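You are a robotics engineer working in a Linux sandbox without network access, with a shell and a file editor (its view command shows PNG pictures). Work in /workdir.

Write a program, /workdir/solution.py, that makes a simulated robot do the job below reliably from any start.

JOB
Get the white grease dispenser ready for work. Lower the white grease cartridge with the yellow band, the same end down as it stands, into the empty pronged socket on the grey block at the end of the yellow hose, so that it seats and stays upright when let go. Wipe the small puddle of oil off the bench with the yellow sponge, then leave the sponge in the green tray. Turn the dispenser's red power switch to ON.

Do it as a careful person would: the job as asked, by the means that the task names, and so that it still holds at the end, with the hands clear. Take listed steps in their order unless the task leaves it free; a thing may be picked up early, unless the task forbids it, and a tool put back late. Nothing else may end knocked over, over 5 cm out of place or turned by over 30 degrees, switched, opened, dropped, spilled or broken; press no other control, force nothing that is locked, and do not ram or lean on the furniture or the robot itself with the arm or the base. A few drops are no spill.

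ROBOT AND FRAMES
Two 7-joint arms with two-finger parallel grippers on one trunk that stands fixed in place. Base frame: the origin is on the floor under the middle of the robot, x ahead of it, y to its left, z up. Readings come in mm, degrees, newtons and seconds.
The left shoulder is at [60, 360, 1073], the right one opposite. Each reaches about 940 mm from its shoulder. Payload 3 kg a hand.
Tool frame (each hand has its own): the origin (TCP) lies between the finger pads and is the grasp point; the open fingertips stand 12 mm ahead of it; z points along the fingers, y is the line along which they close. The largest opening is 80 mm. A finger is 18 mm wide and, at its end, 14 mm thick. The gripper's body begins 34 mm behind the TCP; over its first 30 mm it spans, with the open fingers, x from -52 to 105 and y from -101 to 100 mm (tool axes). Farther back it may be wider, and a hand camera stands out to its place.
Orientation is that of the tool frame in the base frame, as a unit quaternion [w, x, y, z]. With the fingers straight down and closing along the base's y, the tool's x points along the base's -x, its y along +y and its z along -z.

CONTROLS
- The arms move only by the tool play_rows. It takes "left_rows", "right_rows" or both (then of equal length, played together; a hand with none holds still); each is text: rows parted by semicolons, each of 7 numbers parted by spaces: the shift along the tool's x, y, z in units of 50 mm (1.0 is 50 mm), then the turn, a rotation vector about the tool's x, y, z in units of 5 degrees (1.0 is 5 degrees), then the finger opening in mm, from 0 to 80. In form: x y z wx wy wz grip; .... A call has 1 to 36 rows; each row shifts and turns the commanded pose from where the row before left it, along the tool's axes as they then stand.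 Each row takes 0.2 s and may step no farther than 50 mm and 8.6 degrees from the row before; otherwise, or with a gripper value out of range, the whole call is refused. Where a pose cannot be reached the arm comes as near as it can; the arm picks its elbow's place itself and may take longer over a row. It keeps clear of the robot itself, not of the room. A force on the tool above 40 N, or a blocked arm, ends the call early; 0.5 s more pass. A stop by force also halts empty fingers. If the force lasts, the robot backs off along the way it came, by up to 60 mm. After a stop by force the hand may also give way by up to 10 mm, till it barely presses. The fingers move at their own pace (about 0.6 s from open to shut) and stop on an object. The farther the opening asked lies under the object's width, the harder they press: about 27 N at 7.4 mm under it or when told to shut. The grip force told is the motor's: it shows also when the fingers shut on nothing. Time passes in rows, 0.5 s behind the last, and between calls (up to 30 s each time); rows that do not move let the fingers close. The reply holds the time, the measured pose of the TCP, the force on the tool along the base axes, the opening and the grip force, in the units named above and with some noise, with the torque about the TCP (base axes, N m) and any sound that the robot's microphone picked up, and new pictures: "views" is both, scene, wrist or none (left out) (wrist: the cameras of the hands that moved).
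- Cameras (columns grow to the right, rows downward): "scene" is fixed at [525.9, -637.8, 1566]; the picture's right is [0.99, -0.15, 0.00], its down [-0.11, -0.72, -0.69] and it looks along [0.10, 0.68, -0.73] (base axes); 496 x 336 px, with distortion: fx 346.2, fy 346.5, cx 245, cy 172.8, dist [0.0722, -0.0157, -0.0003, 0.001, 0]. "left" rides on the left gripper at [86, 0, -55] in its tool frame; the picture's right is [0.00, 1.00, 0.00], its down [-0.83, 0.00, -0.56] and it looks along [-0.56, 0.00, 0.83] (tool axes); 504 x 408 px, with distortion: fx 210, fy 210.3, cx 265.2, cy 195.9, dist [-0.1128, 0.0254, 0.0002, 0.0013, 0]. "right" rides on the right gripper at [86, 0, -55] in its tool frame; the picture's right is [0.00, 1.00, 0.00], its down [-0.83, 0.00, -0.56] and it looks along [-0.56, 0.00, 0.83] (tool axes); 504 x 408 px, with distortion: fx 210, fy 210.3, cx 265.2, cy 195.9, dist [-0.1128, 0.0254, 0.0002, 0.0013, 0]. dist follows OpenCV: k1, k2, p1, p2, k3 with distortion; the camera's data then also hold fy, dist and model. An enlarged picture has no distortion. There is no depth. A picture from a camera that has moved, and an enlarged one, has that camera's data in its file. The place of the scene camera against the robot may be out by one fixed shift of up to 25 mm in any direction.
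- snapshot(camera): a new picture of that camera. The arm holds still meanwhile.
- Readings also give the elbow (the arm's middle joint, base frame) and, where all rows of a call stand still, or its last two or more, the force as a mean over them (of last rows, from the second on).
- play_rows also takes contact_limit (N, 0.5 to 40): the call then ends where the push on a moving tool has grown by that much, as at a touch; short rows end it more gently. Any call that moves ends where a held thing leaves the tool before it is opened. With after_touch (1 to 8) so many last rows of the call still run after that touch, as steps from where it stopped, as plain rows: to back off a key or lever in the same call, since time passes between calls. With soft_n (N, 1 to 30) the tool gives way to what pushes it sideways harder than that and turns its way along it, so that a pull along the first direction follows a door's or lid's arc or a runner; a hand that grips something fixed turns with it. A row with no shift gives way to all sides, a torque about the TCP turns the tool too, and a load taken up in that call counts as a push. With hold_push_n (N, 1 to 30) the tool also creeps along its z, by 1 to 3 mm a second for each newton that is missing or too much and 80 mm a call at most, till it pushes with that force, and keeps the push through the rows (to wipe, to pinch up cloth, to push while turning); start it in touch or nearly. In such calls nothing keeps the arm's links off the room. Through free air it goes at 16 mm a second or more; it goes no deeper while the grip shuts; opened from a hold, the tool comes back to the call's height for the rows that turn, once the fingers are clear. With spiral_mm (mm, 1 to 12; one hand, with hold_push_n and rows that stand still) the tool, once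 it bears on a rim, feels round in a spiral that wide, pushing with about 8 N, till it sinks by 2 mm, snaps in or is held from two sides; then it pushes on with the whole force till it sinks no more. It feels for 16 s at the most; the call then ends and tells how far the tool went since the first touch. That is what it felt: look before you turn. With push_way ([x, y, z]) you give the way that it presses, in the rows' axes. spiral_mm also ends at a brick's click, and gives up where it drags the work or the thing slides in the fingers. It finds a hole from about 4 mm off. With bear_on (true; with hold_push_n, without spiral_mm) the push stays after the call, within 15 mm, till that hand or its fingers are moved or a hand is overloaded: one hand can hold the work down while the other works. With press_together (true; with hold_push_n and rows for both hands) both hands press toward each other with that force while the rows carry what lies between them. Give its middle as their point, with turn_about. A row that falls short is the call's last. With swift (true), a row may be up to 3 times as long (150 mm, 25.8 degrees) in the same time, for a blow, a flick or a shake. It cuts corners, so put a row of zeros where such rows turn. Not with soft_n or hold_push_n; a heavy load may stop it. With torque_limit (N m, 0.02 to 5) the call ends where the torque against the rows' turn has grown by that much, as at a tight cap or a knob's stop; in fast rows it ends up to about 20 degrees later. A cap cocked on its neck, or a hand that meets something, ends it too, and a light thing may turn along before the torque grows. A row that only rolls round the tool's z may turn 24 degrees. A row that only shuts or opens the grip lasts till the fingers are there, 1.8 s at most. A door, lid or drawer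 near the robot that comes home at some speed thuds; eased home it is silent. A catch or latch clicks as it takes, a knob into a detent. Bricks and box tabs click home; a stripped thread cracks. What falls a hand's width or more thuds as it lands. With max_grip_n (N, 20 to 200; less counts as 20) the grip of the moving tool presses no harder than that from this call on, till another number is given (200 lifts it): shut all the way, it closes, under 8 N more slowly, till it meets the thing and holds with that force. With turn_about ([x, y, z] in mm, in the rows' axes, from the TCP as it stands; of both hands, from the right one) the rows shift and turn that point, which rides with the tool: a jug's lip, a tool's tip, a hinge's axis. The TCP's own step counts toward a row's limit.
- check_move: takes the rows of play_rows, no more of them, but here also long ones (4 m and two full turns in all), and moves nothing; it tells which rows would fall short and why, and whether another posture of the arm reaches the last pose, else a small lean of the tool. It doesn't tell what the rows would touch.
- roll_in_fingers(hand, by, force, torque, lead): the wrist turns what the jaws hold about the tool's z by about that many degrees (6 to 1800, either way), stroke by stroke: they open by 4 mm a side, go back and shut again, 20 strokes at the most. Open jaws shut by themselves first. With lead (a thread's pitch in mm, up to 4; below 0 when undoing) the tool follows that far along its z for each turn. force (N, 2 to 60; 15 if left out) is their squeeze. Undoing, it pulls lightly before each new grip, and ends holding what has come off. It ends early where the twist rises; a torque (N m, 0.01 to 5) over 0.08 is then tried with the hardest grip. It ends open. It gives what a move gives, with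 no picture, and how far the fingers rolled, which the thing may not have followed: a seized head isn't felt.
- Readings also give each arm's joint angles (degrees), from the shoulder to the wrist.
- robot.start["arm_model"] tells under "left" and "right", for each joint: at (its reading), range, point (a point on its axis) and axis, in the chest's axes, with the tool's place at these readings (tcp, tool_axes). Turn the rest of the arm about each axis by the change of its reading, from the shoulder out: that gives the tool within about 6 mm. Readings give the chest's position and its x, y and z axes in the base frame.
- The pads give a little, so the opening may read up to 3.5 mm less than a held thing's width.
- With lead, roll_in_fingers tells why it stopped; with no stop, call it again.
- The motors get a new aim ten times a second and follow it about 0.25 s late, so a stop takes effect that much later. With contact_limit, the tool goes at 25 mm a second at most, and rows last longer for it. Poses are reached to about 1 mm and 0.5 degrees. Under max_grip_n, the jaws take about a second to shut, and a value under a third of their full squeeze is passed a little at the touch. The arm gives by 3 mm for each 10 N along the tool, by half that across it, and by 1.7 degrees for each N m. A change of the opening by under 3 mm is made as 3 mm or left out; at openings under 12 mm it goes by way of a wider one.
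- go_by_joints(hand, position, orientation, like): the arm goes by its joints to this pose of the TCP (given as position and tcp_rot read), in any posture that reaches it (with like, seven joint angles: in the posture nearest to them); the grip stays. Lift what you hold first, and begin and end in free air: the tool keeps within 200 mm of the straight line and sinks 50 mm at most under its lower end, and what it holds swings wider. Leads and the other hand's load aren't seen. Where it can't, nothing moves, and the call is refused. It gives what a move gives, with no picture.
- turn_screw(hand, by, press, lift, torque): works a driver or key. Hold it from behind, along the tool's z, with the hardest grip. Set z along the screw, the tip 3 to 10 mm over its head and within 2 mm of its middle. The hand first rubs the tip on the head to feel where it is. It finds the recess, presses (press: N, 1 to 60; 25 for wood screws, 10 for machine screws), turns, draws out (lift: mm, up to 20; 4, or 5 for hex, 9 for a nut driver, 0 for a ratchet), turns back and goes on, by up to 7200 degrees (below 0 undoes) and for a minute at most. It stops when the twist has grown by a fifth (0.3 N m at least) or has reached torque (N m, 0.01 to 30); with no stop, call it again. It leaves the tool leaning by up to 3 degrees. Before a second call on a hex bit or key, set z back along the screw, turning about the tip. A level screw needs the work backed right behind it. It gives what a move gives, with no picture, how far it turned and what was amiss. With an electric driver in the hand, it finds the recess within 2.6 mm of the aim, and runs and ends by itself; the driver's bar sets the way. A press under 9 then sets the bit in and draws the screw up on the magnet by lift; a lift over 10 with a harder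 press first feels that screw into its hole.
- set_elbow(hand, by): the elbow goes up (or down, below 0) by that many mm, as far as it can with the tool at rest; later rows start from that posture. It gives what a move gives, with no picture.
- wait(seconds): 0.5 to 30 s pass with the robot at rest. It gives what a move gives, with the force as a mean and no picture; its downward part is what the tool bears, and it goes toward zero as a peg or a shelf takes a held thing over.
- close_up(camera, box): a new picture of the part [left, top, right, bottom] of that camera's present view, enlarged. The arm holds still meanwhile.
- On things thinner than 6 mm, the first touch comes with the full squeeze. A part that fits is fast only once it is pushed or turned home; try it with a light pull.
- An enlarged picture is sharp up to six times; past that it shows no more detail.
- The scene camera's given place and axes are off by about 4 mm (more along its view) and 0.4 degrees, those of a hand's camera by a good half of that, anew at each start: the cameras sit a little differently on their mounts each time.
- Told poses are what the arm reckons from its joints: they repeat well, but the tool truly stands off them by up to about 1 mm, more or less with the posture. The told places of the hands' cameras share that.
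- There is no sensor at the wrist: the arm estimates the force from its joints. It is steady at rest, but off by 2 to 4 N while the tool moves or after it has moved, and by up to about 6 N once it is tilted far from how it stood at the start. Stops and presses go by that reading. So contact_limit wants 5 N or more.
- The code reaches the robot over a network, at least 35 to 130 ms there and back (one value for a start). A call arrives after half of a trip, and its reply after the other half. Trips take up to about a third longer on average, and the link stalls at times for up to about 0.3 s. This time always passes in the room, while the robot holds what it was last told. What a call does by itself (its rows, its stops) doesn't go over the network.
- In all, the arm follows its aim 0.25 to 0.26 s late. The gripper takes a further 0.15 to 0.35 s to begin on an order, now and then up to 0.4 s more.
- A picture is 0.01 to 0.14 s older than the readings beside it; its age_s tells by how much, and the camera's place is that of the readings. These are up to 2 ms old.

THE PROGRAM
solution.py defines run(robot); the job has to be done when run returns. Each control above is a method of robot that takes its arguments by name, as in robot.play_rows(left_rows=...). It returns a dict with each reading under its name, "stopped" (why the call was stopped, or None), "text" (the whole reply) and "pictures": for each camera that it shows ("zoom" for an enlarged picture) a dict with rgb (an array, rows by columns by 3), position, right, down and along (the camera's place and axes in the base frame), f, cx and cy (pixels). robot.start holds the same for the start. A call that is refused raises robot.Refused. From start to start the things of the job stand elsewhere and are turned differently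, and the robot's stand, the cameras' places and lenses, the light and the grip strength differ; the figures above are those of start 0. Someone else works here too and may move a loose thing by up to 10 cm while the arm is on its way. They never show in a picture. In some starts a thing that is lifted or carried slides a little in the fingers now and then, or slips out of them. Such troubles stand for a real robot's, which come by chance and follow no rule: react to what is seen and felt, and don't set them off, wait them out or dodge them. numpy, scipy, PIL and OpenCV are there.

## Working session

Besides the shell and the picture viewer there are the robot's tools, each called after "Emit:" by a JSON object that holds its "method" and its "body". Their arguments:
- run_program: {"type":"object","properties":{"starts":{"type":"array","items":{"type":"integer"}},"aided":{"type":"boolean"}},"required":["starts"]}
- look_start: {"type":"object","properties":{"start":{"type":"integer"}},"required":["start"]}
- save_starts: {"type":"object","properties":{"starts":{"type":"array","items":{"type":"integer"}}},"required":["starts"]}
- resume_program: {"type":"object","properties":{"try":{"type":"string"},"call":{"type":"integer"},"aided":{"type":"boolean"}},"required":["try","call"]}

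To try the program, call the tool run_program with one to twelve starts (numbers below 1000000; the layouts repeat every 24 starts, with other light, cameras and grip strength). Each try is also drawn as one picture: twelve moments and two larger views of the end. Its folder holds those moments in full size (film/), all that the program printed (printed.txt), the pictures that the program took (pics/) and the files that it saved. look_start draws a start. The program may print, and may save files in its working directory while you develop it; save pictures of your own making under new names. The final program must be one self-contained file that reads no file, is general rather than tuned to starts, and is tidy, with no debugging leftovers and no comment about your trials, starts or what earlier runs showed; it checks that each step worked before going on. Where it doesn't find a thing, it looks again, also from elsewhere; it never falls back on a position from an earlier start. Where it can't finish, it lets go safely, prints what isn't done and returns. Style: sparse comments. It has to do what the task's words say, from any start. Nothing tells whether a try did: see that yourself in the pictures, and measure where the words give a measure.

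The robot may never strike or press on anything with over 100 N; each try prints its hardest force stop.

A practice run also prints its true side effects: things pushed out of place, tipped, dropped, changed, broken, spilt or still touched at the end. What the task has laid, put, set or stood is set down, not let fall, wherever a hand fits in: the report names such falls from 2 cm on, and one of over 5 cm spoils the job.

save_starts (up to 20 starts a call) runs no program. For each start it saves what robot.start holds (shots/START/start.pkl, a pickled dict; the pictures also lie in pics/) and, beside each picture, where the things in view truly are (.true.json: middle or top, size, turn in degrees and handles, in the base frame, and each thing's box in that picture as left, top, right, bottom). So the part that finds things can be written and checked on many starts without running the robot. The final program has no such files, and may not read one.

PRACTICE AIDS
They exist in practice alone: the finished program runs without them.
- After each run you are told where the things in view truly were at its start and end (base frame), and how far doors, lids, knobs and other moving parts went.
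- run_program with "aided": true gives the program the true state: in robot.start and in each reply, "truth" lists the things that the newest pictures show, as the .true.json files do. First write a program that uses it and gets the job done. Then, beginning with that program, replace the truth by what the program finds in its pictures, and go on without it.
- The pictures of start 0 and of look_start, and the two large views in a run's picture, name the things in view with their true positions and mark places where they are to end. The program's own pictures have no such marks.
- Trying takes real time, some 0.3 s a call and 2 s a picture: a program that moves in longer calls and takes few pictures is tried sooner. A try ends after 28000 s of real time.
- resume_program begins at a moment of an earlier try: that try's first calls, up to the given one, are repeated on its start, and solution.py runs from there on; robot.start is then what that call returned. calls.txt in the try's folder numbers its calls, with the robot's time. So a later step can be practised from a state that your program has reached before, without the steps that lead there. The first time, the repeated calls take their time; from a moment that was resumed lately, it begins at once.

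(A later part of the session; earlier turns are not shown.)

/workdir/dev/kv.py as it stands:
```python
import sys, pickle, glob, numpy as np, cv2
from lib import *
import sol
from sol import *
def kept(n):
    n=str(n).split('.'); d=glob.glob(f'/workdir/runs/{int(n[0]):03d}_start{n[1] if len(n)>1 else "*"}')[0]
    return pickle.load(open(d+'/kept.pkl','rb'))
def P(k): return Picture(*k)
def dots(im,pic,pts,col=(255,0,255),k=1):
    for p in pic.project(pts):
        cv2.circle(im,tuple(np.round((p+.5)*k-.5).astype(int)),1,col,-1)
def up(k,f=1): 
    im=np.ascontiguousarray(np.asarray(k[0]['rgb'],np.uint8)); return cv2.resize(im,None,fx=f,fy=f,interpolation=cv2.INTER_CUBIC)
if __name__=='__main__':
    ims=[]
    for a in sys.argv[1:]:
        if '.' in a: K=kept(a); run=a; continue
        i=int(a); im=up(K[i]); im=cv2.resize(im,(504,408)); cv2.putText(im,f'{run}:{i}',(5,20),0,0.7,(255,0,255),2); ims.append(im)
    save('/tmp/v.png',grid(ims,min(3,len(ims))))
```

```bash
cd /workdir/dev; sed -n 1,330p parts/4_job.py
```

```text
# Ways to hold the cartridge: pitch and roll against its axis, and depth under its top.
WATCHED_HOLDS = [(pitch, 0, 19) for pitch in (20, 30, 40, 50, 60, 75, 90)]
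OTHER_HOLDS = [(0, 0, 30), (10, 0, 25), (0, 180, 30), (15, 180, 30), (30, 180, 19)]
MIDDLE_HOLDS = [(pitch, roll, 55) for pitch in (0, 25, -25) for roll in (0, 180)]
HANDY_PLACE = (-150, 150)
TUBE_OPENING, SPONGE_OPENING, KNOB_OPENING, KNOB_GRIP = 60.0, 76.0, 48.0, 6.5


def best_first(scored, most):
    return [item for score, item in sorted(scored, key=lambda pair: -pair[0])[:most] if score > -np.inf]


def merit(arm, poses, room, opening, load=NOTHING):
    """How comfortable the poses are for the arm: room for the hand and reach to spare."""
    reach = min(arm.reach_left(pose) for pose in poses)
    if reach < 3:
        return -np.inf
    gap = hand_gap(poses, room, opening, load)
    return -np.inf if gap < 4 else -100 / min(gap, 25) - 60 / min(reach, 40)


def twist(arm, pose):
    return angle(pose[1][:, 1], arm.pose[1][:, 1]) / 90


def lean(tube):
    return angle(tube[1][:, 2], Z)


def lowest(pose, points):
    return placed(pose, points)[:, 2].min()


def lifted(pose, tube):
    """The pose raised until the cartridge clears the prongs."""
    return shifted(pose, max(PRONG_TOP + 22 - lowest(tube, TUBE_POINTS), 20) * Z)


def tube_holds(arm, tube, room, hold, along=None):
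    """The best poses for one way of holding the cartridge, with their merit; along is a preferred direction."""
    pitch, roll, depth = hold
    scored = []
    for azimuth in range(0, 360, 10):
        pose = (placed(tube, (TUBE_LENGTH - depth) * Z), tube[1] @ aim(azimuth, pitch, roll))
        pose = backed(pose, 4 if lean(tube) > 60 else 0)
        if arm.reach_left(pose) > 3:
            awkward = angle(pose[1][:, 2], unit(pose[0] - arm.shoulder) - Z) / 60
            awkward += 0 if along is None else angle(turn(Z, azimuth) @ X, along) / 60
            scored.append((merit(arm, [pose, backed(pose, 45)], room, TUBE_OPENING) - awkward, pose))
    return [pair for pair in sorted(scored, key=lambda pair: -pair[0])[:7:2] if pair[0] > -np.inf]


def pose_for(arm, drop, target):
    """The pose near drop that puts the held cartridge on the target."""
    axis, rotation = drop[1] @ arm.in_hand[1][:, 2], drop[1]
    if angle(axis, target[1][:, 2]) > 1.5:
        rotation = swing(axis, target[1][:, 2]) @ rotation
    return placed(target, 10 * Z) - rotation @ placed(arm.in_hand, 10 * Z), rotation


def sponge_grasps(sponge):
    """The two poses that take the sponge from above, across its narrower side."""
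    height = np.abs(sponge[1][2]) @ SPONGE
    lengthwise = next(axis for axis in sponge[1].T if abs(axis[2]) < 0.7)
    position = sponge[0] + (max(22, height - 26) - height / 2) * Z
    return [(position, aim(heading(lengthwise) + half, 90)) for half in (0, 180)]


def resting(load, ground, azimuth):
    """The pose, fingers down, at which the load rests on this point."""
    return ground + load[:, 2].max() * Z, aim(azimuth, 90)


def wipe_strokes(oil, load, azimuth, way, overrun):
    """Poses that land the sponge beside the oil and draw it to and fro over all of it."""
    lane, footprint = np.cross(Z, way), load @ aim(azimuth, 90).T
    along, beside = oil @ way, oil @ lane
    near, far = along.min() - (footprint @ way).max() - 5, along.max() + overrun
    spread = max(np.ptp(beside) / 2 - (footprint @ lane).max() + 14, 7)
    lanes = (beside.min() + beside.max()) / 2 + spread * np.array([0, 0, -1, -1, 1, 1, 0, 0])
    return [resting(load, way * end + lane * offset + BENCH * Z, azimuth) for end, offset in zip([near, far, far, near] * 2, lanes)]


class Job:
    def __init__(self, robot):
        self.robot = robot
        self.arms = [Arm(robot, side) for side in ('left', 'right')]
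        self.station = self.tube = self.sponge = self.tray = self.oil = self.working = None
        self.upset = False

    def room(self, *without):
        """Everything to keep clear of, but for the named things and those in a hand."""
        without += tuple(arm.holding for arm in self.arms)
        room = station_boxes(self.station, without)
        for name, pose, boxes in (('cartridge', self.tube, tube_boxes), ('sponge', self.sponge, sponge_boxes),
                                  ('tray', self.tray, tray_boxes)):
            if pose is not None and name not in without:
                room += boxes(pose)
        return room

    def at(self, x, y, z=BENCH):
        return placed(self.station, (x, y, z))

    def nearest_first(self, point):
        return sorted(self.arms, key=lambda arm: np.linalg.norm(arm.shoulder - point))

    def free_spots(self, radius, near, *without):
        """Places on the open mat with at least this much room around them, the nearest first."""
        room = self.room(*without)
        spots = [self.at(x, y) for x in range(-270, 1, 30) for y in range(-240, 331, 30) if x - radius >= BENCH_FRONT]
        spots = [spot for spot in spots if room.gap(spot[None] + 15 * Z, far=radius) >= radius]
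        return sorted(spots, key=lambda spot: np.linalg.norm(spot - near))

    def park(self, arm):
        outward = np.sign(arm.shoulder[1])
        for ahead, aside in ((340, 50), (380, -20), (300, 160)):
            goal = (arm.shoulder + [ahead, outward * aside, 90], aim(0, 90))
            with contextlib.suppress(Blocked):
                if arm.off_by(goal) > 10:
                    arm.travel(goal, self.room())
                return
        raise Setback(f'the {arm.side} arm finds no way back')

    def use(self, arm):
        """Clear the other arm out of this one's way."""
        if self.working is not arm:
            self.park(self.arms[1 - self.arms.index(arm)])
            self.working = arm

    def reach_for(self, arm, grasp, distance, opening):
        self.use(arm)
        arm.set_fingers(opening)
        arm.travel(backed(grasp, distance), self.room())

    # Looking

    def scene(self):
        return Picture(keep(self.robot.snapshot(camera='scene')['pictures']['scene']))

    def look_at(self, target, distance, arms=None, pitches=(90, 75, 60, 45), bearing=None, high=0.15, around=None):
        """Bring a hand's camera to bear on the target, which appears above the picture's middle by high."""
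        room, occluders = self.room(), station_boxes(self.station, ('left prong', 'right prong', 'knob'))
        for arm, farther in itertools.product(arms or self.nearest_first(target), (1.0, 1.3)):
            facing = heading(target - arm.shoulder) if bearing is None else bearing
            eye_to_target = farther * distance * unit(CAMERA_ALONG + high * CAMERA_UP)
            views = []
            for (rank, pitch), aside in itertools.product(enumerate(pitches), range(-75, 76, 15)):
                rotation = aim(facing + aside, pitch)
                pose = (target - rotation @ (CAMERA_PLACE + eye_to_target), rotation)
                if not occluders.hide(placed(pose, CAMERA_PLACE), target[None])[0] and arm.reach_left(pose) > 12:
                    free = hand_gap([pose], room, arm.opening, arm.load) > 22
                    over_bench = not arm.holding or local(self.station, pose[0])[0] > BENCH_FRONT + 50
                    views.append((-2 * rank - abs(aside) / 15 if free and over_bench else -np.inf, pose))
            for pose in best_first(views, 6):
                with contextlib.suppress(Blocked):
                    arm.route(arm.posture, pose, room)
                    self.use(arm)
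                    arm.travel(pose, room)
                    return arm.picture(around)
        raise Blocked('no place to look from')

    def search(self, what, finder, last, arms=None, middle=np.zeros(3), **view):
        """Find a thing where it was last seen, or else from elsewhere; the answer comes from a look straight at it."""
        def hints():
            yield last
            yield finder(self.scene())
            for x, y in ((-120, 170), (-210, -280), (-200, 420), (60, 170), (-120, -100), (-220, -500)):
                with contextlib.suppress(Blocked):
                    yield finder(self.look_at(self.at(x, y, BENCH + 20), 380, arms))

        for found in hints():
            with contextlib.suppress(Blocked):
                for _ in range(3):
                    if found is not None:
                        before, found = found, finder(self.look_at(placed(found, middle) + 15 * Z, 300, arms, **view))
                        if found is not None and np.linalg.norm(found[0] - before[0]) < 45:
                            log('found', what, found[0], local(self.station, found[0]), heading(found[1][:, 0]), found[1][:, 2])
                            return found
        raise Setback(f'the {what} is nowhere to be seen')

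    def survey(self):
        """Find the station, and roughly the loose things."""
        for swivel in (35, -70, 35):
            pictures = [arm.picture() for arm in self.arms] + [self.scene()]
            self.station = find_station(pictures)
            if self.station is not None:
                break
            for arm in self.arms:
                arm.move([(arm.pose[0] + 10 * Z, turn(Z, swivel) @ arm.pose[1])])
        else:
            raise Setback('the dispenser is nowhere to be seen')

        def best_view(finder, *known):
            found = [(pic, finder(pic, self.station, *known)) for pic in pictures]
            found = [(pic.on_hand - np.linalg.norm(pic.ideal(pose[0])) / 2, pose) for pic, pose in found if pose is not None]
            return next(iter(best_first(found, 1)), None)

        self.tube = best_view(find_tube)
        self.sponge = best_view(find_sponge, self.tube)
        self.tray = best_view(find_tray)
        log('station', self.station[0], heading(self.station[1][:, 0]))

    # The cartridge

    def socket(self):
        return self.at(0, 0, SEAT), np.eye(3)

    def measure_socket(self, arm, drop):
        """The seat as this hand's camera sees it from the side that it will come from, so that its own offset cancels."""
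        around = placed(self.station, corners((-105, -75, BENCH), (70, 70, SEAT)))
        bearing = heading(np.cross(drop[1][:, 1], Z))
        for aside in (0, -30, 30):
            pic = self.look_at(self.at(0, 0, SEAT), 200, [arm], (65, 75, 55), bearing + aside, 0.2, around)
            found = find_socket(pic, self.station)
            if found is not None:
                log('socket', found[0], heading(found[1][:, 0]))
                known = np.array(flat_values(self.station))
                self.station = flat_pose(*(known + (flat_values(found) - known) * [0.6, 0.6, 0.15]))
                return placed(found, SEAT * Z), np.eye(3)
        raise Setback('the socket is not where the dispenser should have it')

    def tube_in_socket(self, pic):
        occluders = station_boxes(self.station)
        if tube_score(pic, self.socket(), occluders) < 0.35:
            return None
        tube, score = fit_free_tube(pic, self.socket(), occluders)
        log('in socket', local(self.station, tube[0]), tube[1][:, 2], score)
        return tube if score > 0.6 else None

    def locate_tube(self):
        self.tube = self.search('cartridge', lambda pic: self.tube_in_socket(pic) or find_tube(pic, self.station),
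                                self.tube, middle=45 * Z, pitches=(75, 60, 90, 45))

    def plan_tube(self, target, holds):
        """An arm, a grasp and a pose to let go at, which together take the cartridge to the target; or None."""
        room, options = self.room('cartridge'), []
        along = self.station[1][:, 0] if lean(target) < 60 else None
        for arm, hold in itertools.product(self.arms, holds):
            grasps = tube_holds(arm, self.tube, room, hold)
            drops = tube_holds(arm, target, room, hold, along) if grasps else []
            options += [(a + b - abs(hold[0] - 45) / 30 - hold[1] / 90, (arm, grasp, drop))
                        for (a, grasp), (b, drop) in itertools.product(grasps, drops)]
        rehearsed = {}
        for arm, grasp, drop in best_first(options, 60):
            with contextlib.suppress(Blocked):
                if id(grasp) not in rehearsed:
                    rehearsed[id(grasp)] = None
                    posture = arm.route(arm.posture._replace(opening=TUBE_OPENING), backed(grasp, 80), self.room())[1]
                    posture = arm.glide(posture, [grasp], room)
                    posture = arm.glide(posture._replace(opening=37), [lifted(grasp, self.tube)], room)
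                    rehearsed[id(grasp)] = posture._replace(load=local(grasp, placed(self.tube, TUBE_POINTS)))
                if rehearsed[id(grasp)] is not None:
                    posture = arm.route(rehearsed[id(grasp)], lifted(drop, target), room)[1]
                    arm.glide(posture._replace(opening=TUBE_OPENING, load=NOTHING), [drop, backed(drop, 70)], room)
                    log('plan', arm.side, 'grasp', grasp[1][:, 2], 'x', grasp[1][:, 0], 'drop', drop[1][:, 2], 'to', target[0], target[1][:, 2])
                    return arm, grasp, drop
        return None

    def plan_staging(self):
        """A handier place for a cartridge that no grasp takes straight to the socket, and the plan to get it there."""
        spots = self.free_spots(75, self.at(*HANDY_PLACE), 'cartridge')
        spots = [spot for spot in spots if lean(self.tube) > 60 or np.linalg.norm(spot - self.tube[0]) > 40][:9:4]
        targets = [((spot, np.eye(3)), WATCHED_HOLDS + OTHER_HOLDS) for spot in spots]
        if lean(self.tube) > 60:
            for spot, aside in itertools.product(spots, (90, -90)):
                bearing = heading(spot - self.nearest_first(spot)[0].shoulder) + aside
                targets.append((lying_tube([*spot[:2], bearing]), MIDDLE_HOLDS))
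        for target, holds in targets:
            plan = self.plan_tube(target, holds)
            if plan:
                return *plan, target
        raise Setback('no grasp reaches the cartridge')

    def pick_tube(self, arm, grasp):
        """Close in on the cartridge, looking again on the way, and lift it."""
        self.reach_for(arm, grasp, 80, TUBE_OPENING)
        grip = local(self.tube, grasp[0])
        for distance in (40, 0):
            pic = arm.picture()
            tube, score = fit_free_tube(pic, self.tube, station_boxes(self.station))
            shift = placed(tube, grip) - grasp[0]
            log('closing in', tube[0], shift, score)
            if score < 0.6 or np.linalg.norm(shift) > 12:
                self.tube = find_tube(pic, self.station) or self.tube
                raise Setback('the cartridge has moved')
            shift[2] = 0 if lean(self.tube) > 60 else shift[2]
            goal = backed(shifted(grasp, shift), distance)
            arm.glide(arm.posture, [goal], self.room('cartridge'), 0.5)
            arm.move([goal], 12, within=1.2)
        self.tube = shifted(self.tube, shift)
        arm.grasp('cartridge', 31, 42)
        arm.hold('cartridge', self.tube, TUBE_POINTS)
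        arm.move([lifted(arm.pose, self.tube)], 12)

    @staticmethod
    def watch_tube(arm):
        """See how the cartridge sits in the fingers now; returns whether it has slid."""
        tube, score = fit_held_tube(arm.picture(past_load=False), arm.pose, arm.in_hand)
        slide = local(arm.pose, tube[0]) - arm.in_hand[0]
        log('in hand', slide, 'grip', local(arm.pose, placed(tube, 105 * Z)), tube[1][:, 2], score)
        if score > 0.55:
            arm.hold('cartridge', tube, TUBE_POINTS)
        return score > 0.55 and np.linalg.norm(slide) > 2.5

    def put_tube(self, arm, drop, target):
        """Carry the cartridge over the target, lower it until it bears there, and let go."""
        self.watch_tube(arm)
        arm.travel(lifted(pose_for(arm, drop, target), target), self.room())
        nudges = [(0, 0, 0), (0, 2.5, 0), (0, -2.5, 0), (4, 0, 0), (-4, 0, 0), (0, 5, 0), (0, -5, 0)]
        for _ in range(8):
            self.watch_tube(arm)
            goal = shifted(pose_for(arm, drop, target), self.station[1] @ nudges[0])
            arm.glide(arm.posture._replace(load=NOTHING), [shifted(goal, 45 * Z), goal], self.room(), 0.5)
            arm.move([shifted(goal, 45 * Z)], 8, 3, within=0.9)
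            arm.lower(goal, 6)
            slid = self.watch_tube(arm)
            log('foot', placed(arm.pose, arm.in_hand[0]) - target[0])
            if lowest(arm.pose, arm.load) < lowest(target, TUBE_POINTS) + 4.5 and angle(composed(arm.pose, arm.in_hand)[1][:, 2], target[1][:, 2]) < 4:
                self.tube = target
                arm.release()
                arm.move([backed(arm.pose, 70)], 10)
                return
            nudges = nudges if slid else nudges[1:] + nudges[:1]
            arm.move([lifted(arm.pose, composed(arm.pose, arm.in_hand))], 10)
        raise Setback('the cartridge does not go down')

    def seat_cartridge(self):
        for tolerance in (5, 8, 11, 11):
            self.locate_tube()
            plan = self.plan_tube(self.socket(), WATCHED_HOLDS)
```

```bash
cd /workdir/dev; sed -n 331,660p parts/4_job.py
```

```text
            arm, grasp, drop, target = (*plan, self.measure_socket(plan[0], plan[2])) if plan else self.plan_staging()
            self.pick_tube(arm, grasp)
            self.put_tube(arm, drop, target)
            tube = self.tube_in_socket(arm.picture()) if plan else None
            log('seated', tube and tube[0] - target[0])
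            if tube and lean(tube) < 4 and np.linalg.norm(tube[0] - target[0]) < tolerance:
                return
        raise Setback('the cartridge is not seated')

    # The sponge

    def locate_sponge(self, arms=None):
        self.sponge = self.search('sponge', lambda pic: find_sponge(pic, self.station, self.tube), self.sponge, arms)

    def locate_tray(self, arms=None, high=0.15):
        self.tray = self.search('tray', lambda pic: find_tray(pic, self.station), self.tray, arms, high=high)

    def sponge_load(self):
        return local(sponge_grasps(self.sponge)[0], placed(self.sponge, SPONGE_POINTS))

    def plan_sponge(self, arms):
        """The first of the arms that can take the sponge, and its grasp."""
        room = self.room('sponge')
        for arm in arms:
            scored = [(merit(arm, [grasp, backed(grasp, 60)], room, SPONGE_OPENING) - twist(arm, grasp), grasp)
                      for grasp in sponge_grasps(self.sponge)]
            for grasp in best_first(scored, 2):
                with contextlib.suppress(Blocked):
                    posture = arm.route(arm.posture._replace(opening=SPONGE_OPENING), backed(grasp, 90), self.room())[1]
                    arm.glide(posture, [grasp], room)
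                    return arm, grasp
        raise Blocked('no grasp reaches the sponge')

    def pick_sponge(self, arms):
        """Close in on the sponge, looking again on the way, and lift it; returns the arm."""
        arm, grasp = self.plan_sponge(arms)
        self.reach_for(arm, grasp, 90, SPONGE_OPENING)
        for distance in (45, 0):
            sponge = find_sponge(arm.picture(), self.station, self.tube)
            self.sponge = sponge or self.sponge
            goal = min(sponge_grasps(self.sponge), key=lambda pose: twist(arm, pose))
            log('closing in', sponge and sponge[0], goal[0] - grasp[0], angle(goal[1][:, 0], grasp[1][:, 0]))
            if sponge is None or np.linalg.norm(goal[0] - grasp[0]) > 12 or twist(arm, goal) > 0.15:
                raise Setback('the sponge has moved')
            arm.glide(arm.posture, [backed(goal, distance)], self.room('sponge'), 0.5)
            arm.move([backed(goal, distance)], 12)
        arm.grasp('sponge', 3, 50)
        arm.hold('sponge', self.sponge, SPONGE_POINTS)
        arm.move([backed(arm.pose, 70)], 15)
        return arm

    def hover(self, arm, scored):
        """Bring the sponge over the best of the poses that the arm can set it down at; returns that pose."""
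        room = self.room()
        for pose in best_first(scored, 20):
            with contextlib.suppress(Blocked):
                posture = arm.route(arm.posture, backed(pose, 70), room)[1]
                arm.glide(posture._replace(opening=SPONGE_OPENING), [pose], room, 2.0)
                arm.travel(backed(pose, 70), room)
                return pose
        raise Blocked('no way to set the sponge down')

    def put_sponge(self, arm, pose):
        if arm.lower(pose, 5) > 25:
            arm.move([backed(pose, 70)], 12)
            raise Setback('the sponge does not go down')
        self.sponge = composed(arm.pose, arm.in_hand)
        arm.release()
        arm.move([backed(arm.pose, 75)], 8)

    def bench_poses(self, arms):
        """Poses that leave the sponge on the mat within reach of all these arms, of which the first holds it."""
        room, load, scored = self.room(), self.sponge_load(), []
        for spot, azimuth in itertools.product(self.free_spots(60, self.sponge[0]), range(0, 360, 30)):
            pose = resting(load, spot, azimuth)
            if min(arm.reach_left(pose) for arm in arms) > 12:
                comfort = sum(merit(arm, [pose], room, 80, load) for arm in arms)
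                scored.append((comfort - twist(arms[0], pose) - np.linalg.norm(spot - self.sponge[0]) / 300, pose))
        return scored

    def sponge_to(self, able):
        """Get the sponge into the hand of one of these arms, by way of the bench if need be; returns that arm."""
        if not able:
            raise Blocked('neither arm reaches there with the sponge')
        arm = next((arm for arm in self.arms if arm.holding), None)
        arm = arm or self.pick_sponge(able + [arm for arm in self.arms if arm not in able])
        if arm not in able:
            self.put_sponge(arm, self.hover(arm, self.bench_poses([arm, able[0]])))
            self.locate_sponge(able)
            arm = self.pick_sponge(able)
        return arm

    # The oil

    def locate_oil(self):
        for x, y in ((-200, 20), (-200, -250), (-150, 300), (0, 170)):
            target = self.at(x, y)
            with contextlib.suppress(Blocked):
                for _ in range(2):
                    patches = find_oil(self.look_at(target, 300), self.station, self.room(), target, 220, 0.09, 300)[0]
                    if not patches:
                        break
                    if np.linalg.norm(patches[0].mean(0) - target) < 70:
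                        log('oil', local(self.station, patches[0]).min(0), local(self.station, patches[0]).max(0))
                        return patches[0]
                    target = patches[0].mean(0)
        raise Setback('the oil is nowhere to be seen')

    def wipe_options(self, arm, oil):
        room, load, scored = self.room('sponge'), self.sponge_load(), []
        for azimuth, aside, overrun in itertools.product(range(0, 360, 15), (90, 270, 0, 180), (5, -8)):
            strokes = wipe_strokes(oil, load, azimuth, turn(Z, azimuth + aside) @ X, overrun)
            if min(local(self.station, placed(pose, load))[:, 0].min() for pose in strokes) > BENCH_FRONT + 3:
                comfort = merit(arm, strokes[2:6], room, 24, load) - twist(arm, strokes[0])
                scored.append((comfort + overrun / 5 - (aside % 180 == 0), strokes))
        return best_first(scored, 25)

    def plan_wipe(self, arm, oil):
        room = self.room()
        for strokes in self.wipe_options(arm, oil):
            with contextlib.suppress(Blocked):
                arm.glide(arm.route(arm.posture, backed(strokes[0], 60), room)[1], strokes, room)
                return strokes
        raise Blocked('no room to wipe')

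    def wipe(self, arm, oil):
        strokes = self.plan_wipe(arm, oil)
        arm.travel(backed(strokes[0], 60), self.room())
        if arm.lower(strokes[0], 5) > 12:
            raise Setback('the sponge does not lie flat on the bench')
        for part in (strokes[1:4], strokes[4:]):
            level = arm.pose[0][2] - strokes[0][0][2]
            if arm.play([shifted(pose, level * Z) for pose in part], 12, hold_push_n=6):
                raise Setback('the wiping was stopped')
        arm.play([backed(arm.pose, 60)], 15)

    def oil_left(self, arm):
        """Look at the wiped place, past the sponge; returns the points where oil still shows."""
        middle, puddle, unseen = self.oil.mean(0), KDTree(self.oil), self.oil
        for aside in (0, 45, -45):
            pic = self.look_at(middle, 230, [arm], (90, 75), heading(middle - arm.shoulder) + aside, 0.4)
            patches, mat = find_oil(pic, self.station, self.room(), middle, 90, 0.065, 8)
            log('oil left', [(2.25 * len(patch), local(self.station, patch.mean(0))) for patch in patches], len(mat))
            patches = [patch for patch in patches if puddle.query(patch)[0].min() < 20]
            unseen = unseen[KDTree(mat).query(unseen)[0] > 3]
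            if patches or len(unseen) < 0.05 * len(self.oil):
                return np.vstack(patches + [NOTHING])
        raise Setback('the wiped place cannot be seen')

    def wipe_oil(self):
        self.locate_tray()
        if self.oil is None:
            self.oil = self.locate_oil()
        self.locate_sponge()
        able = [arm for arm in self.nearest_first(self.oil.mean(0)) if self.wipe_options(arm, self.oil)]

        def serves_throughout(arm):
            poses = [resting(SPONGE_POINTS, point, 0) for point in (self.sponge[0], self.oil.mean(0), self.tray[0])]
            return min(arm.reach_left(pose) for pose in poses) > 25

        able.sort(key=lambda arm: not serves_throughout(arm))
        arm, oil = self.sponge_to(able), self.oil
        for _ in range(4):
            self.wipe(arm, oil)
            oil = self.oil_left(arm)
            if not len(oil):
                return
        if len(oil) > 0.03 * len(self.oil):
            raise Setback('some oil stays on the bench')
        print('A faint speck stays on the mat, however often it is wiped.')

    # The tray

    def tray_poses(self, arm):
        room, load, scored = self.room('sponge'), self.sponge_load(), []
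        for x, y, azimuth in itertools.product((-35, 0, 35), (-18, 0, 18), range(0, 360, 15)):
            pose = resting(load, placed(self.tray, (x, y, TRAY_FLOOR)), heading(self.tray[1][:, 0]) + azimuth)
            if arm.reach_left(pose) > 8 and room.gap(placed(pose, load)) > 12:
                comfort = sum(merit(arm, [pose], things, SPONGE_OPENING) for things in (room, station_boxes(self.station)))
                scored.append((comfort - twist(arm, pose) - np.hypot(x, y) / 20, pose))
        return scored

    def sponge_in_tray(self):
        """Whether a fresh look shows the sponge within the tray's walls."""
        self.locate_tray([self.working] + self.nearest_first(self.tray[0]))
        pic = self.working.picture()
        for blob, _ in blobs(opened(pic.yellow, 2), 80, 4):
            points = local(self.tray, pic.at_height(outline(blob), BENCH + TRAY_FLOOR + 22))[:, :2]
            area = cv2.contourArea(cv2.convexHull(points.astype(np.float32)))
            log('yellow in tray', area, np.abs(points).max(0))
            if area > 2000 and (np.abs(points) < TRAY[:2] / 2 + 3).all():
                return True
        return False

    def stow_sponge(self):
        if not any(arm.holding for arm in self.arms):
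            self.locate_tray()
            try:
                self.locate_sponge()
                self.plan_sponge(self.arms)
            except Setback:
                if self.sponge_in_tray():
                    return
                raise
        for _ in range(4):
            arm = self.sponge_to([arm for arm in self.nearest_first(self.tray[0]) if best_first(self.tray_poses(arm), 1)])
            pose = self.hover(arm, self.tray_poses(arm))
            if tray_stands(arm.picture(), self.station, self.tray):
                break
            before = self.tray
            self.locate_tray([arm], 0.45)
            if np.abs(placed(before, TRAY_OUTLINE)[:, None] - placed(self.tray, TRAY_OUTLINE)).max(2).min(1).max() < 8:
                pose = self.hover(arm, self.tray_poses(arm))
                break
        else:
            raise Setback('the tray keeps moving')
        self.put_sponge(arm, pose)
        if not self.sponge_in_tray():
            raise Setback('the sponge is not in the tray')

    # The switch

    def read_knob(self):
        guess = placed(self.station, KNOB_FACE)
        around = placed(self.station, corners(KNOB_FACE - 30, KNOB_FACE + 30))
        arm = self.nearest_first(guess)[0]
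        for aside, distance in ((0, 150), (15, 190), (-15, 190)):
            bearing = heading(self.station[1][:, 0]) + aside
            knob = find_knob(self.look_at(guess, distance, [arm], (55, 65, 75), bearing, 0.0, around), self.station)
            log('knob', knob)
            if knob is not None:
                return arm, *knob
        raise Setback('the power switch cannot be made out')

    def plan_stroke(self, arm, face, wanted):
        """The poses of one turn of the knob, as long as the room allows wherever the tray stands."""
        room = self.room('knob', 'tray') + Boxes([(self.station, (BENCH_FRONT, -520, BENCH), (-80, -120, BENCH + TRAY[2]))])
        axis, bearing = self.station[1][:, 0], heading(self.station[1][:, 0])
        for stroke in (min(wanted, longest) for longest in (33, 24, 16, 10)):
            scored = []
            for pitch, middle in itertools.product((44, 47, 50, 52), (-16, -8, 0, 8, 16)):
                poses = [(face + KNOB_GRIP * axis, turn(axis, middle + part * stroke) @ aim(bearing, pitch)) for part in (-0.5, 0, 0.5)]
                scored.append((merit(arm, poses, room, KNOB_OPENING) - abs(middle) / 16, poses))
            for poses in best_first(scored, 8):
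                with contextlib.suppress(Blocked):
                    posture = arm.route(arm.posture._replace(opening=KNOB_OPENING), backed(poses[0], 45), self.room())[1]
                    arm.glide(posture, poses + [backed(poses[-1], 45)], room)
                    log('stroke', stroke, hand_gap(poses, room, KNOB_OPENING), 90 - angle(poses[1][1][:, 2], -Z))
                    return poses
        raise Blocked('no room to turn the switch')

    def switch_on(self):
        for _ in range(12):
            arm, face, pointer = self.read_knob()
            if pointer > POINTER_ON - 2.5:
                return
            poses = self.plan_stroke(arm, face, POINTER_ON - pointer + 3)
            self.reach_for(arm, poses[0], 45, KNOB_OPENING)
            arm.move(poses[:1], 5, within=1.2, contact_limit=10)
            arm.grasp('knob', 22, 36)
            arm.play(poses[1:], 5, 2.5)
            arm.release()
            arm.play([backed(arm.pose, 45)], 10)
        raise Setback('the switch does not come to ON')

    # The whole job

    def set_down(self, arm):
        """Put what the hand holds on a free place on the mat."""
        if arm.holding == 'sponge':
            self.put_sponge(arm, self.hover(arm, self.bench_poses([arm])))
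            return
        self.watch_tube(arm)
        tube = composed(arm.pose, arm.in_hand)
        arm.move([lifted(arm.pose, tube)], 10)
        for spot in self.free_spots(60, self.at(*HANDY_PLACE))[:30:3]:
            with contextlib.suppress(Blocked):
                self.put_tube(arm, arm.pose, (spot, np.eye(3)) if lean(tube) < 60 else lying_tube([*spot[:2], heading(tube[1][:, 2])]))
                return

    def let_go(self):
        """Set down whatever is held, free the fingers and draw the hand back."""
        arm = self.working
        if arm is None:
            return
        if arm.holding:
            with contextlib.suppress(Setback):
                self.set_down(arm)
        if arm.holding:
            arm.lower(shifted(arm.pose, (BENCH - lowest(arm.pose, arm.load)) * Z), 6)
        if arm.opening == 0:
            arm.release()
        arm.play([backed(arm.pose, 50)], 10, contact_limit=10)

    def withdraw(self):
        for arm in self.arms:
            self.park(arm)

    def attempt(self, step, tries):
        for _ in range(tries):
            try:
                if self.upset:
                    self.let_go()
                self.upset = False
                step()
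                return True
            except (Setback, self.robot.Refused, ValueError, cv2.error) as setback:
                print(f'{step.__name__}: {setback}')
                log(trace_back(setback))
                self.upset = True
        return False

    def work(self):
        steps = [(self.survey, 2, 'finding the dispenser'), (self.seat_cartridge, 7, 'seating the cartridge'),
                 (self.wipe_oil, 6, 'wiping up the oil'), (self.stow_sponge, 6, 'leaving the sponge in the tray'),
                 (self.switch_on, 4, 'switching the power on')]
        while steps and self.attempt(*steps[0][:2]):
            steps.pop(0)
        if self.station is not None:
            self.attempt(self.withdraw, 3)
        print('Not done: ' + ', '.join(name for _, _, name in steps) if steps else 'Done.')


def run(robot):
    Job(robot).work()
```

```bash
cd /workdir/dev; sed -n 160,250p parts/2_vision.py; cat parts/xa.py parts/xb.py; cat tp.py; cat sm.py
```

```text
def in_work_area(station, point):
    x, y, _ = local(station, point)
    return BENCH_FRONT - 20 < x < 370 and -620 < y < 900


def station_score(pictures, stations):
    """How well each station pose explains where the pictures show green mat, from -1 to 1."""
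    mat = np.vstack([lattice((-300, -520, BENCH), (-120, 700, BENCH), 45), lattice((-90, 80, BENCH), (300, 270, BENCH), 40)])
    other = np.vstack([lattice((-360, -520, BENCH), (-330, 700, BENCH), 40), lattice((-85, -230, 845), (60, -60, 845), 30),
                       lattice((-80, -450, 880), (-80, -280, 1040), 30), lattice((-80, 335, 840), (-80, 475, 1040), 35)])
    points, sign = np.vstack([mat, other]), np.r_[np.ones(len(mat)), -np.ones(len(other))]
    world = np.array([placed(s, points) for s in stations])
    agree, seen = np.zeros(len(stations)), np.zeros(len(stations))
    for pic in pictures:
        pixels = pic.project(world)
        visible = pic.pick(pic.clear, pixels)
        agree += (visible * sign * (2 * pic.pick(pic.green, pixels) - 1)).sum(1)
        seen += visible.sum(1)
    return agree / np.maximum(seen, 0.4 * len(points) * len(pictures))


def station_edges(eye, names, spacing):
    """Points on the equipment's outline seen from the eye, with a step along it and one towards the mat."""
    line = np.linspace((BENCH_FRONT, -500, BENCH), (BENCH_FRONT, 800, BENCH), 60)
    found = [(line, line + Y, line + X)] if 'bench' in names else []
    for low, high in (np.array(STATION[name], float) for name in names if name in STATION):
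        for along, side_a, side_b in itertools.product(range(3), (0, 1), (0, 1)):
            a, b = (along + 1) % 3, (along + 2) % 3
            start = low.copy()
            start[a], start[b] = (low, high)[side_a][a], (low, high)[side_b][b]
            outward = np.zeros(3)
            outward[a], outward[b] = 2 * side_a - 1, 2 * side_b - 1
            facing = (eye - start) * outward > 0
            if facing[a] != facing[b]:
                step = np.eye(3)[along]
                points = start + np.arange(4, high[along] - low[along] - 3, spacing)[:, None] * step
                found.append((points, points + step, points + outward))
    return [np.vstack(column) for column in zip(*found)]


def trace_edges(pic, pose, edges, image, window, occluders, inner, outer):
    """Where the image really rises across the model's edges: their points, normals and found pixels.

    An edge point comes with a step along its edge and one towards the side where the image is higher.
    """
    use = pic.sees(placed(pose, edges[0]), occluders)
    points = edges[0][use]
    if not use.any():
        return points, np.zeros((0, 2)), np.zeros((0, 2))
    pixels, ahead, higher = (pic.project(placed(pose, column[use])) for column in edges)
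    normals = (ahead - pixels) @ np.array([[0, 1], [-1, 0]])
    normals *= np.sign(((higher - pixels) * normals).sum(1, keepdims=True) + 1e-9)
    normals /= np.linalg.norm(normals, axis=1, keepdims=True) + 1e-9
    steps = np.arange(-window - 3, window + 3.1, 0.5)
    track = pixels[:, None] + steps[:, None] * normals[:, None]
    profile = pic.sample(image, track)
    rise = np.zeros_like(profile)
    rise[:, 2:-2] = np.maximum(profile[:, 4:] - profile[:, :-4], 0)
    strength = rise[:, 6:-6] * (pic.pick(outer, track)[:, :-12] & pic.pick(inner, track)[:, 12:])
    around = strength.argmax(1)[:, None] + 6 + np.arange(-3, 4)
    weight = np.take_along_axis(rise, around, 1) ** 2 + 1e-9
    offset = (weight * steps[around]).sum(1) / weight.sum(1)
    good = strength.max(1) > 4
    return points[good], normals[good], (pixels + offset[:, None] * normals)[good]


def fit_edges(pictures, guess, pose_of, trace, windows, stiffness=0.05):
    """Pull a model onto the edges that trace finds, in ever narrower windows; also returns how many points fit."""
    values, fitting = np.array(guess, float), 0
    for window in windows:
        found = [(pic, *trace(pic, pose_of(values), window)) for pic in pictures]

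        def misses(v):
            return np.concatenate([((pic.project(placed(pose_of(v), points)) - targets) * normals).sum(1)
                                   for pic, points, normals, targets in found])

        if len(misses(values)) < 15:
            return values, 0
        start = values
        values = least_squares(lambda v: np.r_[misses(v), (v - start) * stiffness], start, loss='soft_l1', f_scale=window / 5).x
        fitting = (np.abs(misses(values)) < windows[-1] / 2).sum()
    return values, fitting


def fit_station(pictures, guess, names, spacing, windows):
    """Refine the station's x, y, yaw and, if given, height on its outline against the mat."""
    def trace(pic, pose, window):
        edges = station_edges(local(pose, pic.eye), names, spacing)
        mat, other = pic.green & ~pic.tray, pic.clear & ~pic.green & ~pic.yellow
        return trace_edges(pic, pose, edges, pic.greenness, window, station_boxes(pose), mat, other)

def work(self):
    self.survey(); self.wipe_oil(); arm = self.working
    for k, az in enumerate((0, 90, 45)):
        globals()['twist'] = lambda a, pose, az=az: 5 * angle(pose[1][:, 1], aim(az, 90)[:, 1]) / 90
        self.wipe(arm, self.oil); self.oil_left(arm)
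    self.set_down(arm); self.withdraw()
    self.look_at(self.oil.mean(0), 300); log('oil left')
    self.look_at(self.oil.mean(0), 200, pitches=(60,)); log('oil left')
Job.work = work
def work(self):
    self.survey(); self.wipe_oil(); arm = self.working
    for k in range(4):
        self.robot.wait(seconds=20); arm.picture(); log('oil left')
    self.set_down(arm); self.withdraw()
Job.work = work
from lib import load,truth
import sol,time,sys
from sol import *
class Fake:
    Refused=KeyError
    def __init__(s,d): s.start=d
def mkjob(s):
    t=truth(s); J=Job(Fake(load(s))); k=t['cartridge socket']
    J.station=flat_pose(*k['top'][:2],k['yaw']+90); J.tube=standing_tube(t['grease cartridge']['centre'])
    cs=np.array(t['sponge']['corners']); e=cs[1]-cs[0] if np.linalg.norm(cs[1]-cs[0])>70 else cs[2]-cs[1]
    J.sponge=flat_pose(*t['sponge']['centre'][:2],heading(e),835); J.tray=flat_pose(*t['parts tray']['centre'][:2],t['parts tray']['yaw'],820)
    return J
if __name__=='__main__':
  for s in range(24):
    J=mkjob(s); t0=time.time()
    plan=J.plan_tube(J.socket(),WATCHED_HOLDS); room=J.room('cartridge'); out=f'{s} '
    if plan:
        arm,g,d=plan
        out+=arm.side+' az %.0f pitch %.0f drop az %.0f'%(heading(g[1][:,2]),90-angle(g[1][:,2],-Z),heading(d[1][:,2])-heading(J.station[1][:,0]))+' gap %.0f %.0f reach %.0f %.0f'%(hand_gap([g],room,60),hand_gap([d],room,60),arm.reach_left(g),arm.reach_left(d))
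    J.tube=J.socket(); oil=placed(J.station,np.vstack([rings(1,[0])*[27,36,0]+[-187,-7,820]]))
    out+=' | wipe '+str([len(J.wipe_options(a,oil)) for a in J.arms])+' tray '+str([len(best_first(J.tray_poses(a),99)) for a in J.arms])
    face=placed(J.station,KNOB_FACE); a=J.nearest_first(face)[0]; J.sponge=shifted(J.tray,19*Z)
    try: poses=J.plan_stroke(a,face,90); out+=' '+a.side+' '+sol.LOG[-1]
    except Setback as e: out+=str(e)
    builtins.print(out,'%.1fs'%(time.time()-t0))
import sys,glob,re,pickle,numpy as np,cv2
sys.path.insert(0,'/workdir/dev')
from kv import *
ims=[]
for n in sys.argv[1:]:
  for d in sorted(glob.glob(f'/workdir/runs/{int(n):03d}_start*'),key=lambda d:int(d.split('start')[1])):
    L=open(d+'/log.txt').read().split('\n'); K=pickle.load(open(d+'/kept.pkl','rb')); s=d.split('start')[1]
    g=lambda p:[l[len(p):].strip() for l in L if l.startswith(p)]
    sq=lambda x:re.sub(r'\s+',' ',str(x)).replace("'",'').replace('[ ','[').replace(' ]',']')
    builtins.print(s,'foot',sq(g('foot')),'seated',sq(g('seated')),'oil',sq([x[:70] for x in g('oil left')]),'trays',len(g('found tray')),'strokes',sq([x.split()[0] for x in g('stroke')]),'knob',re.findall(r'float64\((-?\d+\.\d)',' '.join(g('knob'))),'None'*len(g('knob None')),sq(g('>>>')))
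    ids=[int(L[i-1].split()[1]) for i,l in enumerate(L) if l.startswith('oil left')]
    for i in ids[-1:]:
        pic=P(K[i]); o=[l for l in L if l.startswith('station')][0]; v=[float(x) for x in re.findall(r'-?\d+\.?\d*',o)]; st=flat_pose(v[0],v[1],v[3])
        u,w=np.meshgrid(np.arange(-100,-280,-.75),np.arange(85,-95,-.75),indexing='ij')
        im=pic.sample(np.asarray(K[i][0]['rgb'],np.float32),pic.project(placed(st,np.stack([u,w,u*0+820],-1))))
        im=np.clip(im*(140/np.median(im[...,1])),0,255).astype(np.uint8); cv2.putText(im,s,(5,20),0,0.7,(255,0,255),2); ims.append(im)
if ims: save('/tmp/v.png',grid(ims,min(6,len(ims))))
```

```bash
cd /workdir; ls runs | tail -30; ls runs/014_start100; cat runs/014_start100/log.txt | cut -c1-220 | head -120
```

```text
010_start10
010_start11
010_start12
010_start13
010_start14
010_start15
010_start16
010_start17
010_start18
010_start20
010_start21
010_start9
011_start14
011_start16
011_start19
011_start21
012_start16
013_start16
014_start100
014_start101
014_start102
014_start103
014_start104
014_start105
014_start106
014_start107
014_start108
014_start109
014_start110
014_start111
calls.txt
film
film.png
kept.pkl
log.txt
pics
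printed.txt
solution.py
  pic 0
  pic 1
  pic 2
station [888.72 112.25   0.  ] 0.06
right play 8 {} at [ 400.7 -410.1 1162.3] err [ 0.56 -0.22 -0.8 ] w 79.9 F [1.7, 1.2, 0.9] t 3.1  
left play 6 {} at [ 746.5  345.1 1077.2] err [ 0.41 -0.61 -0.13] w 79.9 F [0.3, 0.2, -0.2] t 4.9  
  pic 3
found cartridge [842.66 342.96 820.  ] [-45.8  230.77 820.  ] 0.0 [0. 0. 1.]
plan left grasp [ 0.49  0.41 -0.77] x [-0.59 -0.49 -0.64] drop [ 0.56 -0.32 -0.77] to [888.72 112.25 860.  ] [0. 0. 1.]
left play 8 {} at [847.3 136.2 979.6] err [-0.95  0.59 -1.51] w 79.9 F [-1.0, 1.1, -1.4] t 7.8  
  pic 4
  pic 5
socket [888.06 114.69   4.09] 0.49
left fingers 60.0 59.9
left play 12 {} at [803.9 309.7 988.1] err [ 0.64 -0.21  0.82] w 59.9 F [1.4, -0.9, -0.3] t 12.2  
  pic 6
closing in [842.08 343.29 820.94] [-0.48  0.59  0.93] 1.0
left play 4 {} at [822.4 327.  957.5] err [-0.08 -0.02 -0.08] w 59.9 F [0.4, 0.0, -0.4] t 13.8  
  pic 7
closing in [842.16 343.99 820.66] [-0.43  1.39  0.66] 0.96
left play 4 {} at [841.9 343.7 927.1] err [-0.33 -0.65  0.44] w 59.9 F [0.5, 0.6, -0.5] t 15.3  
left fingers 0 36.5
left play 8 {} at [ 841.1  344.6 1020. ] err [-1.    0.3  -0.04] w 36.5 F [0.7, 0.3, -2.8] t 19.2  
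  pic 8
in hand [ 0.46 -0.96 -0.4 ] grip [ 0.24 -1.01  1.16] [0.01 0.01 1.  ] 0.94
left play 14 {} at [ 889.8  115.6 1020.3] err [0.32 0.11 0.27] w 36.5 F [-0.3, 0.5, -2.2] t 22.8  
  pic 9
in hand [ 0.02  0.21 -0.62] grip [ 0.38 -0.8   0.44] [ 0.01 -0.    1.  ] 0.92
left play 1 {} at [ 890.1  115.2 1014.4] err [ 0.36  0.11 -0.26] w 36.5 F [-1.2, -0.5, -2.3] t 23.9  
left play 13 {'contact_limit': 6} at [889.3 115.2 967.8] err [-0.44  0.11  5.14] w 36.5 F [-1.1, 1.3, -0.8] t 27.6 stopped in row 13 (left hand): touch asked; the  
  pic 10
in hand [ 0.16 -0.59  0.09] grip [ 0.49 -1.39  0.57] [ 0.01 -0.01  1.  ] 0.92
foot [-0.87 -0.03 -2.03]
left fingers 60.0 60.5
left play 8 {} at [ 849.6  137.9 1021.6] err [-0.82  0.26  0.13] w 60.5 F [-0.7, -0.2, -2.6] t 32.4  
  pic 11
in socket [ -0.75   0.17 861.16] [ 0.01 -0.    1.  ] 1.0
seated [-0.49 -0.81 -2.93]
left play 16 {} at [ 400.8  410.5 1161.3] err [ 0.94  0.38 -1.8 ] w 60.5 F [2.6, -0.7, -1.3] t 36.4  
right play 9 {} at [ 620.7 -259.7 1050.3] err [-1.05  0.53 -0.53] w 79.9 F [1.0, 0.8, 1.7] t 38.8  
  pic 12
found tray [ 665.77 -251.94  820.  ] [-223.37 -365.16  820.  ] 86.61 [0. 0. 1.]
right play 9 {} at [ 401.1 -411.9 1162.3] err [ 0.96 -2.02 -0.8 ] w 79.9 F [0.4, 1.0, -0.5] t 41.4  
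left play 11 {} at [ 647.3  148.4 1035.7] err [-0.5   0.52 -0.13] w 60.5 F [0.9, 2.3, -0.1] t 44.3  
  pic 13
oil [-211.49  -42.54  820.  ] [-159.07   28.02  820.  ]
left play 3 {} at [ 627.   236.5 1066.1] err [-0.51 -0.19  0.27] w 60.5 F [1.5, 0.1, 0.9] t 45.9  
  pic 14
found sponge [668.7  228.64 835.  ] [-219.37  115.42  835.  ] 99.39 [0. 0. 1.]
left fingers 76.0 76.4
left play 11 {} at [669.5 227.8 932.1] err [ 0.8  -0.84  0.1 ] w 76.4 F [0.5, -0.2, 1.1] t 50.5  
  pic 15
closing in [667.89 229.94 835.  ] [-0.81  1.3   0.  ] 1.69
left play 4 {} at [667.4 229.8 886.8] err [-0.49 -0.14 -0.2 ] w 76.4 F [0.7, 0.4, 0.5] t 52.0  
  pic 16
closing in [668.75 229.47 835.  ] [0.05 0.83 0.  ] 1.27
left play 4 {} at [668.8 229.4 842.9] err [ 0.05 -0.07  0.9 ] w 76.4 F [0.1, 0.9, 0.5] t 53.5  
left fingers 0 15.4
left play 5 {} at [668.7 229.8 911.9] err [-0.29  0.29 -2.1 ] w 15.1 F [0.1, 0.2, -0.7] t 57.3  
left play 8 {} at [654.3  65.4 902.5] err [0.48 0.34 0.5 ] w 15.1 F [0.9, 1.4, -0.4] t 59.8  
left play 17 {'contact_limit': 5} at [655.1  64.4 846.1] err [ 1.28 -0.66 11.1 ] w 15.1 F [0.0, 0.4, 2.7] t 63.7 stopped in row 17 (left hand): touch asked; the  
left play 3 {'contact_limit': 5} at [654.6  64.5 843.9] err [ 0.78 -0.56  8.9 ] w 15.1 F [0.6, 0.9, 3.5] t 65.0 stopped in row 3 (left hand): touch asked; the c 
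left play 21 {'hold_push_n': 6} at [662.   65.1 841.5] err [ 3.23  4.99 -2.4 ] w 15.4 F [6.9, 6.9, 7.4] t 69.8  
left play 24 {'hold_push_n': 6} at [652.8  63.9 842.1] err [-1.02 -1.16  0.6 ] w 15.1 F [6.2, 6.6, 3.7] t 75.1  
left play 5 {} at [651.3  61.2 900. ] err [-1.66 -2.76 -2.1 ] w 14.9 F [2.7, 0.4, -0.1] t 76.7  
left play 6 {} at [736.7  94.  988.7] err [-0.94 -0.48 -1.1 ] w 14.9 F [0.0, -0.3, -0.8] t 78.5  
  pic 17
oil left [] 11664
left play 6 {} at [648.9 113.  912.3] err [ 0.57 -0.18  0.3 ] w 14.9 F [1.5, 1.2, 0.4] t 80.8  
left play 20 {'contact_limit': 5} at [649.8 112.9 845.3] err [ 1.47 -0.28 10.3 ] w 15.1 F [1.7, 1.4, 1.9] t 85.3 stopped in row 20 (left hand): touch asked; the  
left play 3 {'contact_limit': 5} at [649.1 112.7 844.2] err [ 0.77 -0.48  9.2 ] w 15.1 F [1.5, 0.5, 2.7] t 86.5 stopped in row 3 (left hand): touch asked; the c 
left fingers 76.0 75.6
left play 10 {} at [648.8 113.2 918. ] err [-0.43  0.22  0.4 ] w 75.6 F [0.0, 0.2, -1.5] t 90.7  
left play 14 {} at [ 397.2  409.4 1161.5] err [-2.66 -0.72 -1.6 ] w 75.6 F [1.6, 0.9, -1.2] t 94.3  
left play 1 {} at [ 400.6  410.5 1163.2] err [0.74 0.38 0.1 ] w 75.6 F [1.6, -0.3, -0.2] t 95.1  
right play 16 {} at [ 615.4   85.7 1064.5] err [-0.02 -0.03 -1.53] w 79.9 F [1.3, 0.3, -0.4] t 98.9  
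  pic 18
found sponge [647.57 111.17 835.  ] [-240.76   -2.    835.  ] 150.45 [0. 0. 1.]
right fingers 76.0 75.9
right play 11 {} at [648.2 110.9 932.8] err [ 0.63 -0.27  0.8 ] w 75.9 F [0.1, 2.7, 0.7] t 103.1  
  pic 19
closing in [645.54 116.28 835.  ] [-2.03  5.11  0.  ] 0.28
right play 4 {} at [645.3 115.6 886.7] err [-0.24 -0.68 -0.3 ] w 75.9 F [-0.3, -0.4, -0.4] t 104.6  
  pic 20
closing in [646.   115.95 835.  ] [-1.57  4.77  0.  ] 0.21
right play 4 {} at [645.4 116.1 842. ] err [-0.6   0.15  0.  ] w 75.9 F [2.0, 1.4, 1.7] t 106.1  
right fingers 0 14.6
right play 5 {} at [645.8 116.5 911.9] err [ 0.56  0.39 -2.3 ] w 13.8 F [0.7, 2.1, 0.8] t 110.7  
right play 17 {} at [ 666.3 -251.4  915.6] err [ 0.53  0.54 -0.4 ] w 13.8 F [0.5, 1.6, 0.5] t 114.8  
  pic 21
right play 20 {'contact_limit': 5} at [ 667.  -251.1  851.4] err [ 1.23  0.84 12.4 ] w 14.0 F [0.5, 0.8, 3.0] t 119.4 stopped in row 19 (right hand): touch asked; the 
right play 4 {'contact_limit': 5} at [ 666.8 -251.7  849.5] err [ 1.03  0.24 10.5 ] w 14.0 F [0.9, 0.7, 5.1] t 120.6 stopped in row 4 (right hand): touch asked; the  
right fingers 76.0 76.4
right play 10 {} at [ 665.7 -252.3  923.6] err [-0.4   0.59  0.3 ] w 76.4 F [0.2, 2.2, -0.1] t 124.8  
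right play 7 {} at [ 624.1 -258.8 1050.5] err [ 0.71  0.69 -0.33] w 76.4 F [1.4, 0.8, -0.6] t 126.8  
  pic 22
found tray [ 664.88 -252.55  820.  ] [-224.26 -365.76  820.  ] 86.58 [0. 0. 1.]
  pic 23
yellow in tray 32049.14 [609.21 506.31]
yellow in tray 6000.12 [49.48 56.28]
right play 6 {} at [ 744.1 -206.7  963. ] err [ 0.11  0.91 -0.01] w 76.4 F [1.6, 2.5, 2.0] t 129.0  
  pic 24
  pic 25
knob (array([ 782.04, -205.63,  905.  ]), np.float64(-44.85158789294282))
stroke 33 5.38 52.0
right fingers 48.0 48.3
right play 3 {} at [ 761.  -196.3  940. ] err [ 0.19 -0.7   1.  ] w 48.3 F [0.4, -0.4, 0.8] t 131.6  
right play 10 {'contact_limit': 10} at [ 788.  -205.   904.9] err [-0.54  0.61 -0.1 ] w 48.3 F [0.5, 2.0, 1.0] t 134.2  
right fingers 0 30.2
right play 15 {} at [ 788.2 -206.   905.1] err [-0.34 -0.39  0.1 ] w 30.5 F [1.2, -2.6, 1.3] t 139.6  
right fingers 48.0 48.3
right play 5 {} at [ 760.8 -214.   939. ] err [0.44 2.24 0.31] w 48.3 F [2.8, 1.2, 0.6] t 143.8  
right play 3 {} at [ 743.9 -208.1  962.5] err [-0.09 -0.49 -0.51] w 48.3 F [1.1, 1.9, 0.7] t 145.0  
  pic 26
  pic 27
knob (array([ 782.04, -204.8 ,  905.  ]), np.float64(-11.56211601443388))
stroke 33 5.38 52.0
right fingers 48.0 48.3
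right play 3 {} at [ 761.5 -194.1  938.3] err [ 0.69  0.68 -0.7 ] w 48.3 F [2.3, 2.2, 0.9] t 147.4  
right play 9 {'contact_limit': 10} at [ 788.2 -205.4  905.2] err [-0.34 -0.61  0.2 ] w 48.3 F [0.6, 1.8, 0.9] t 149.8  
```

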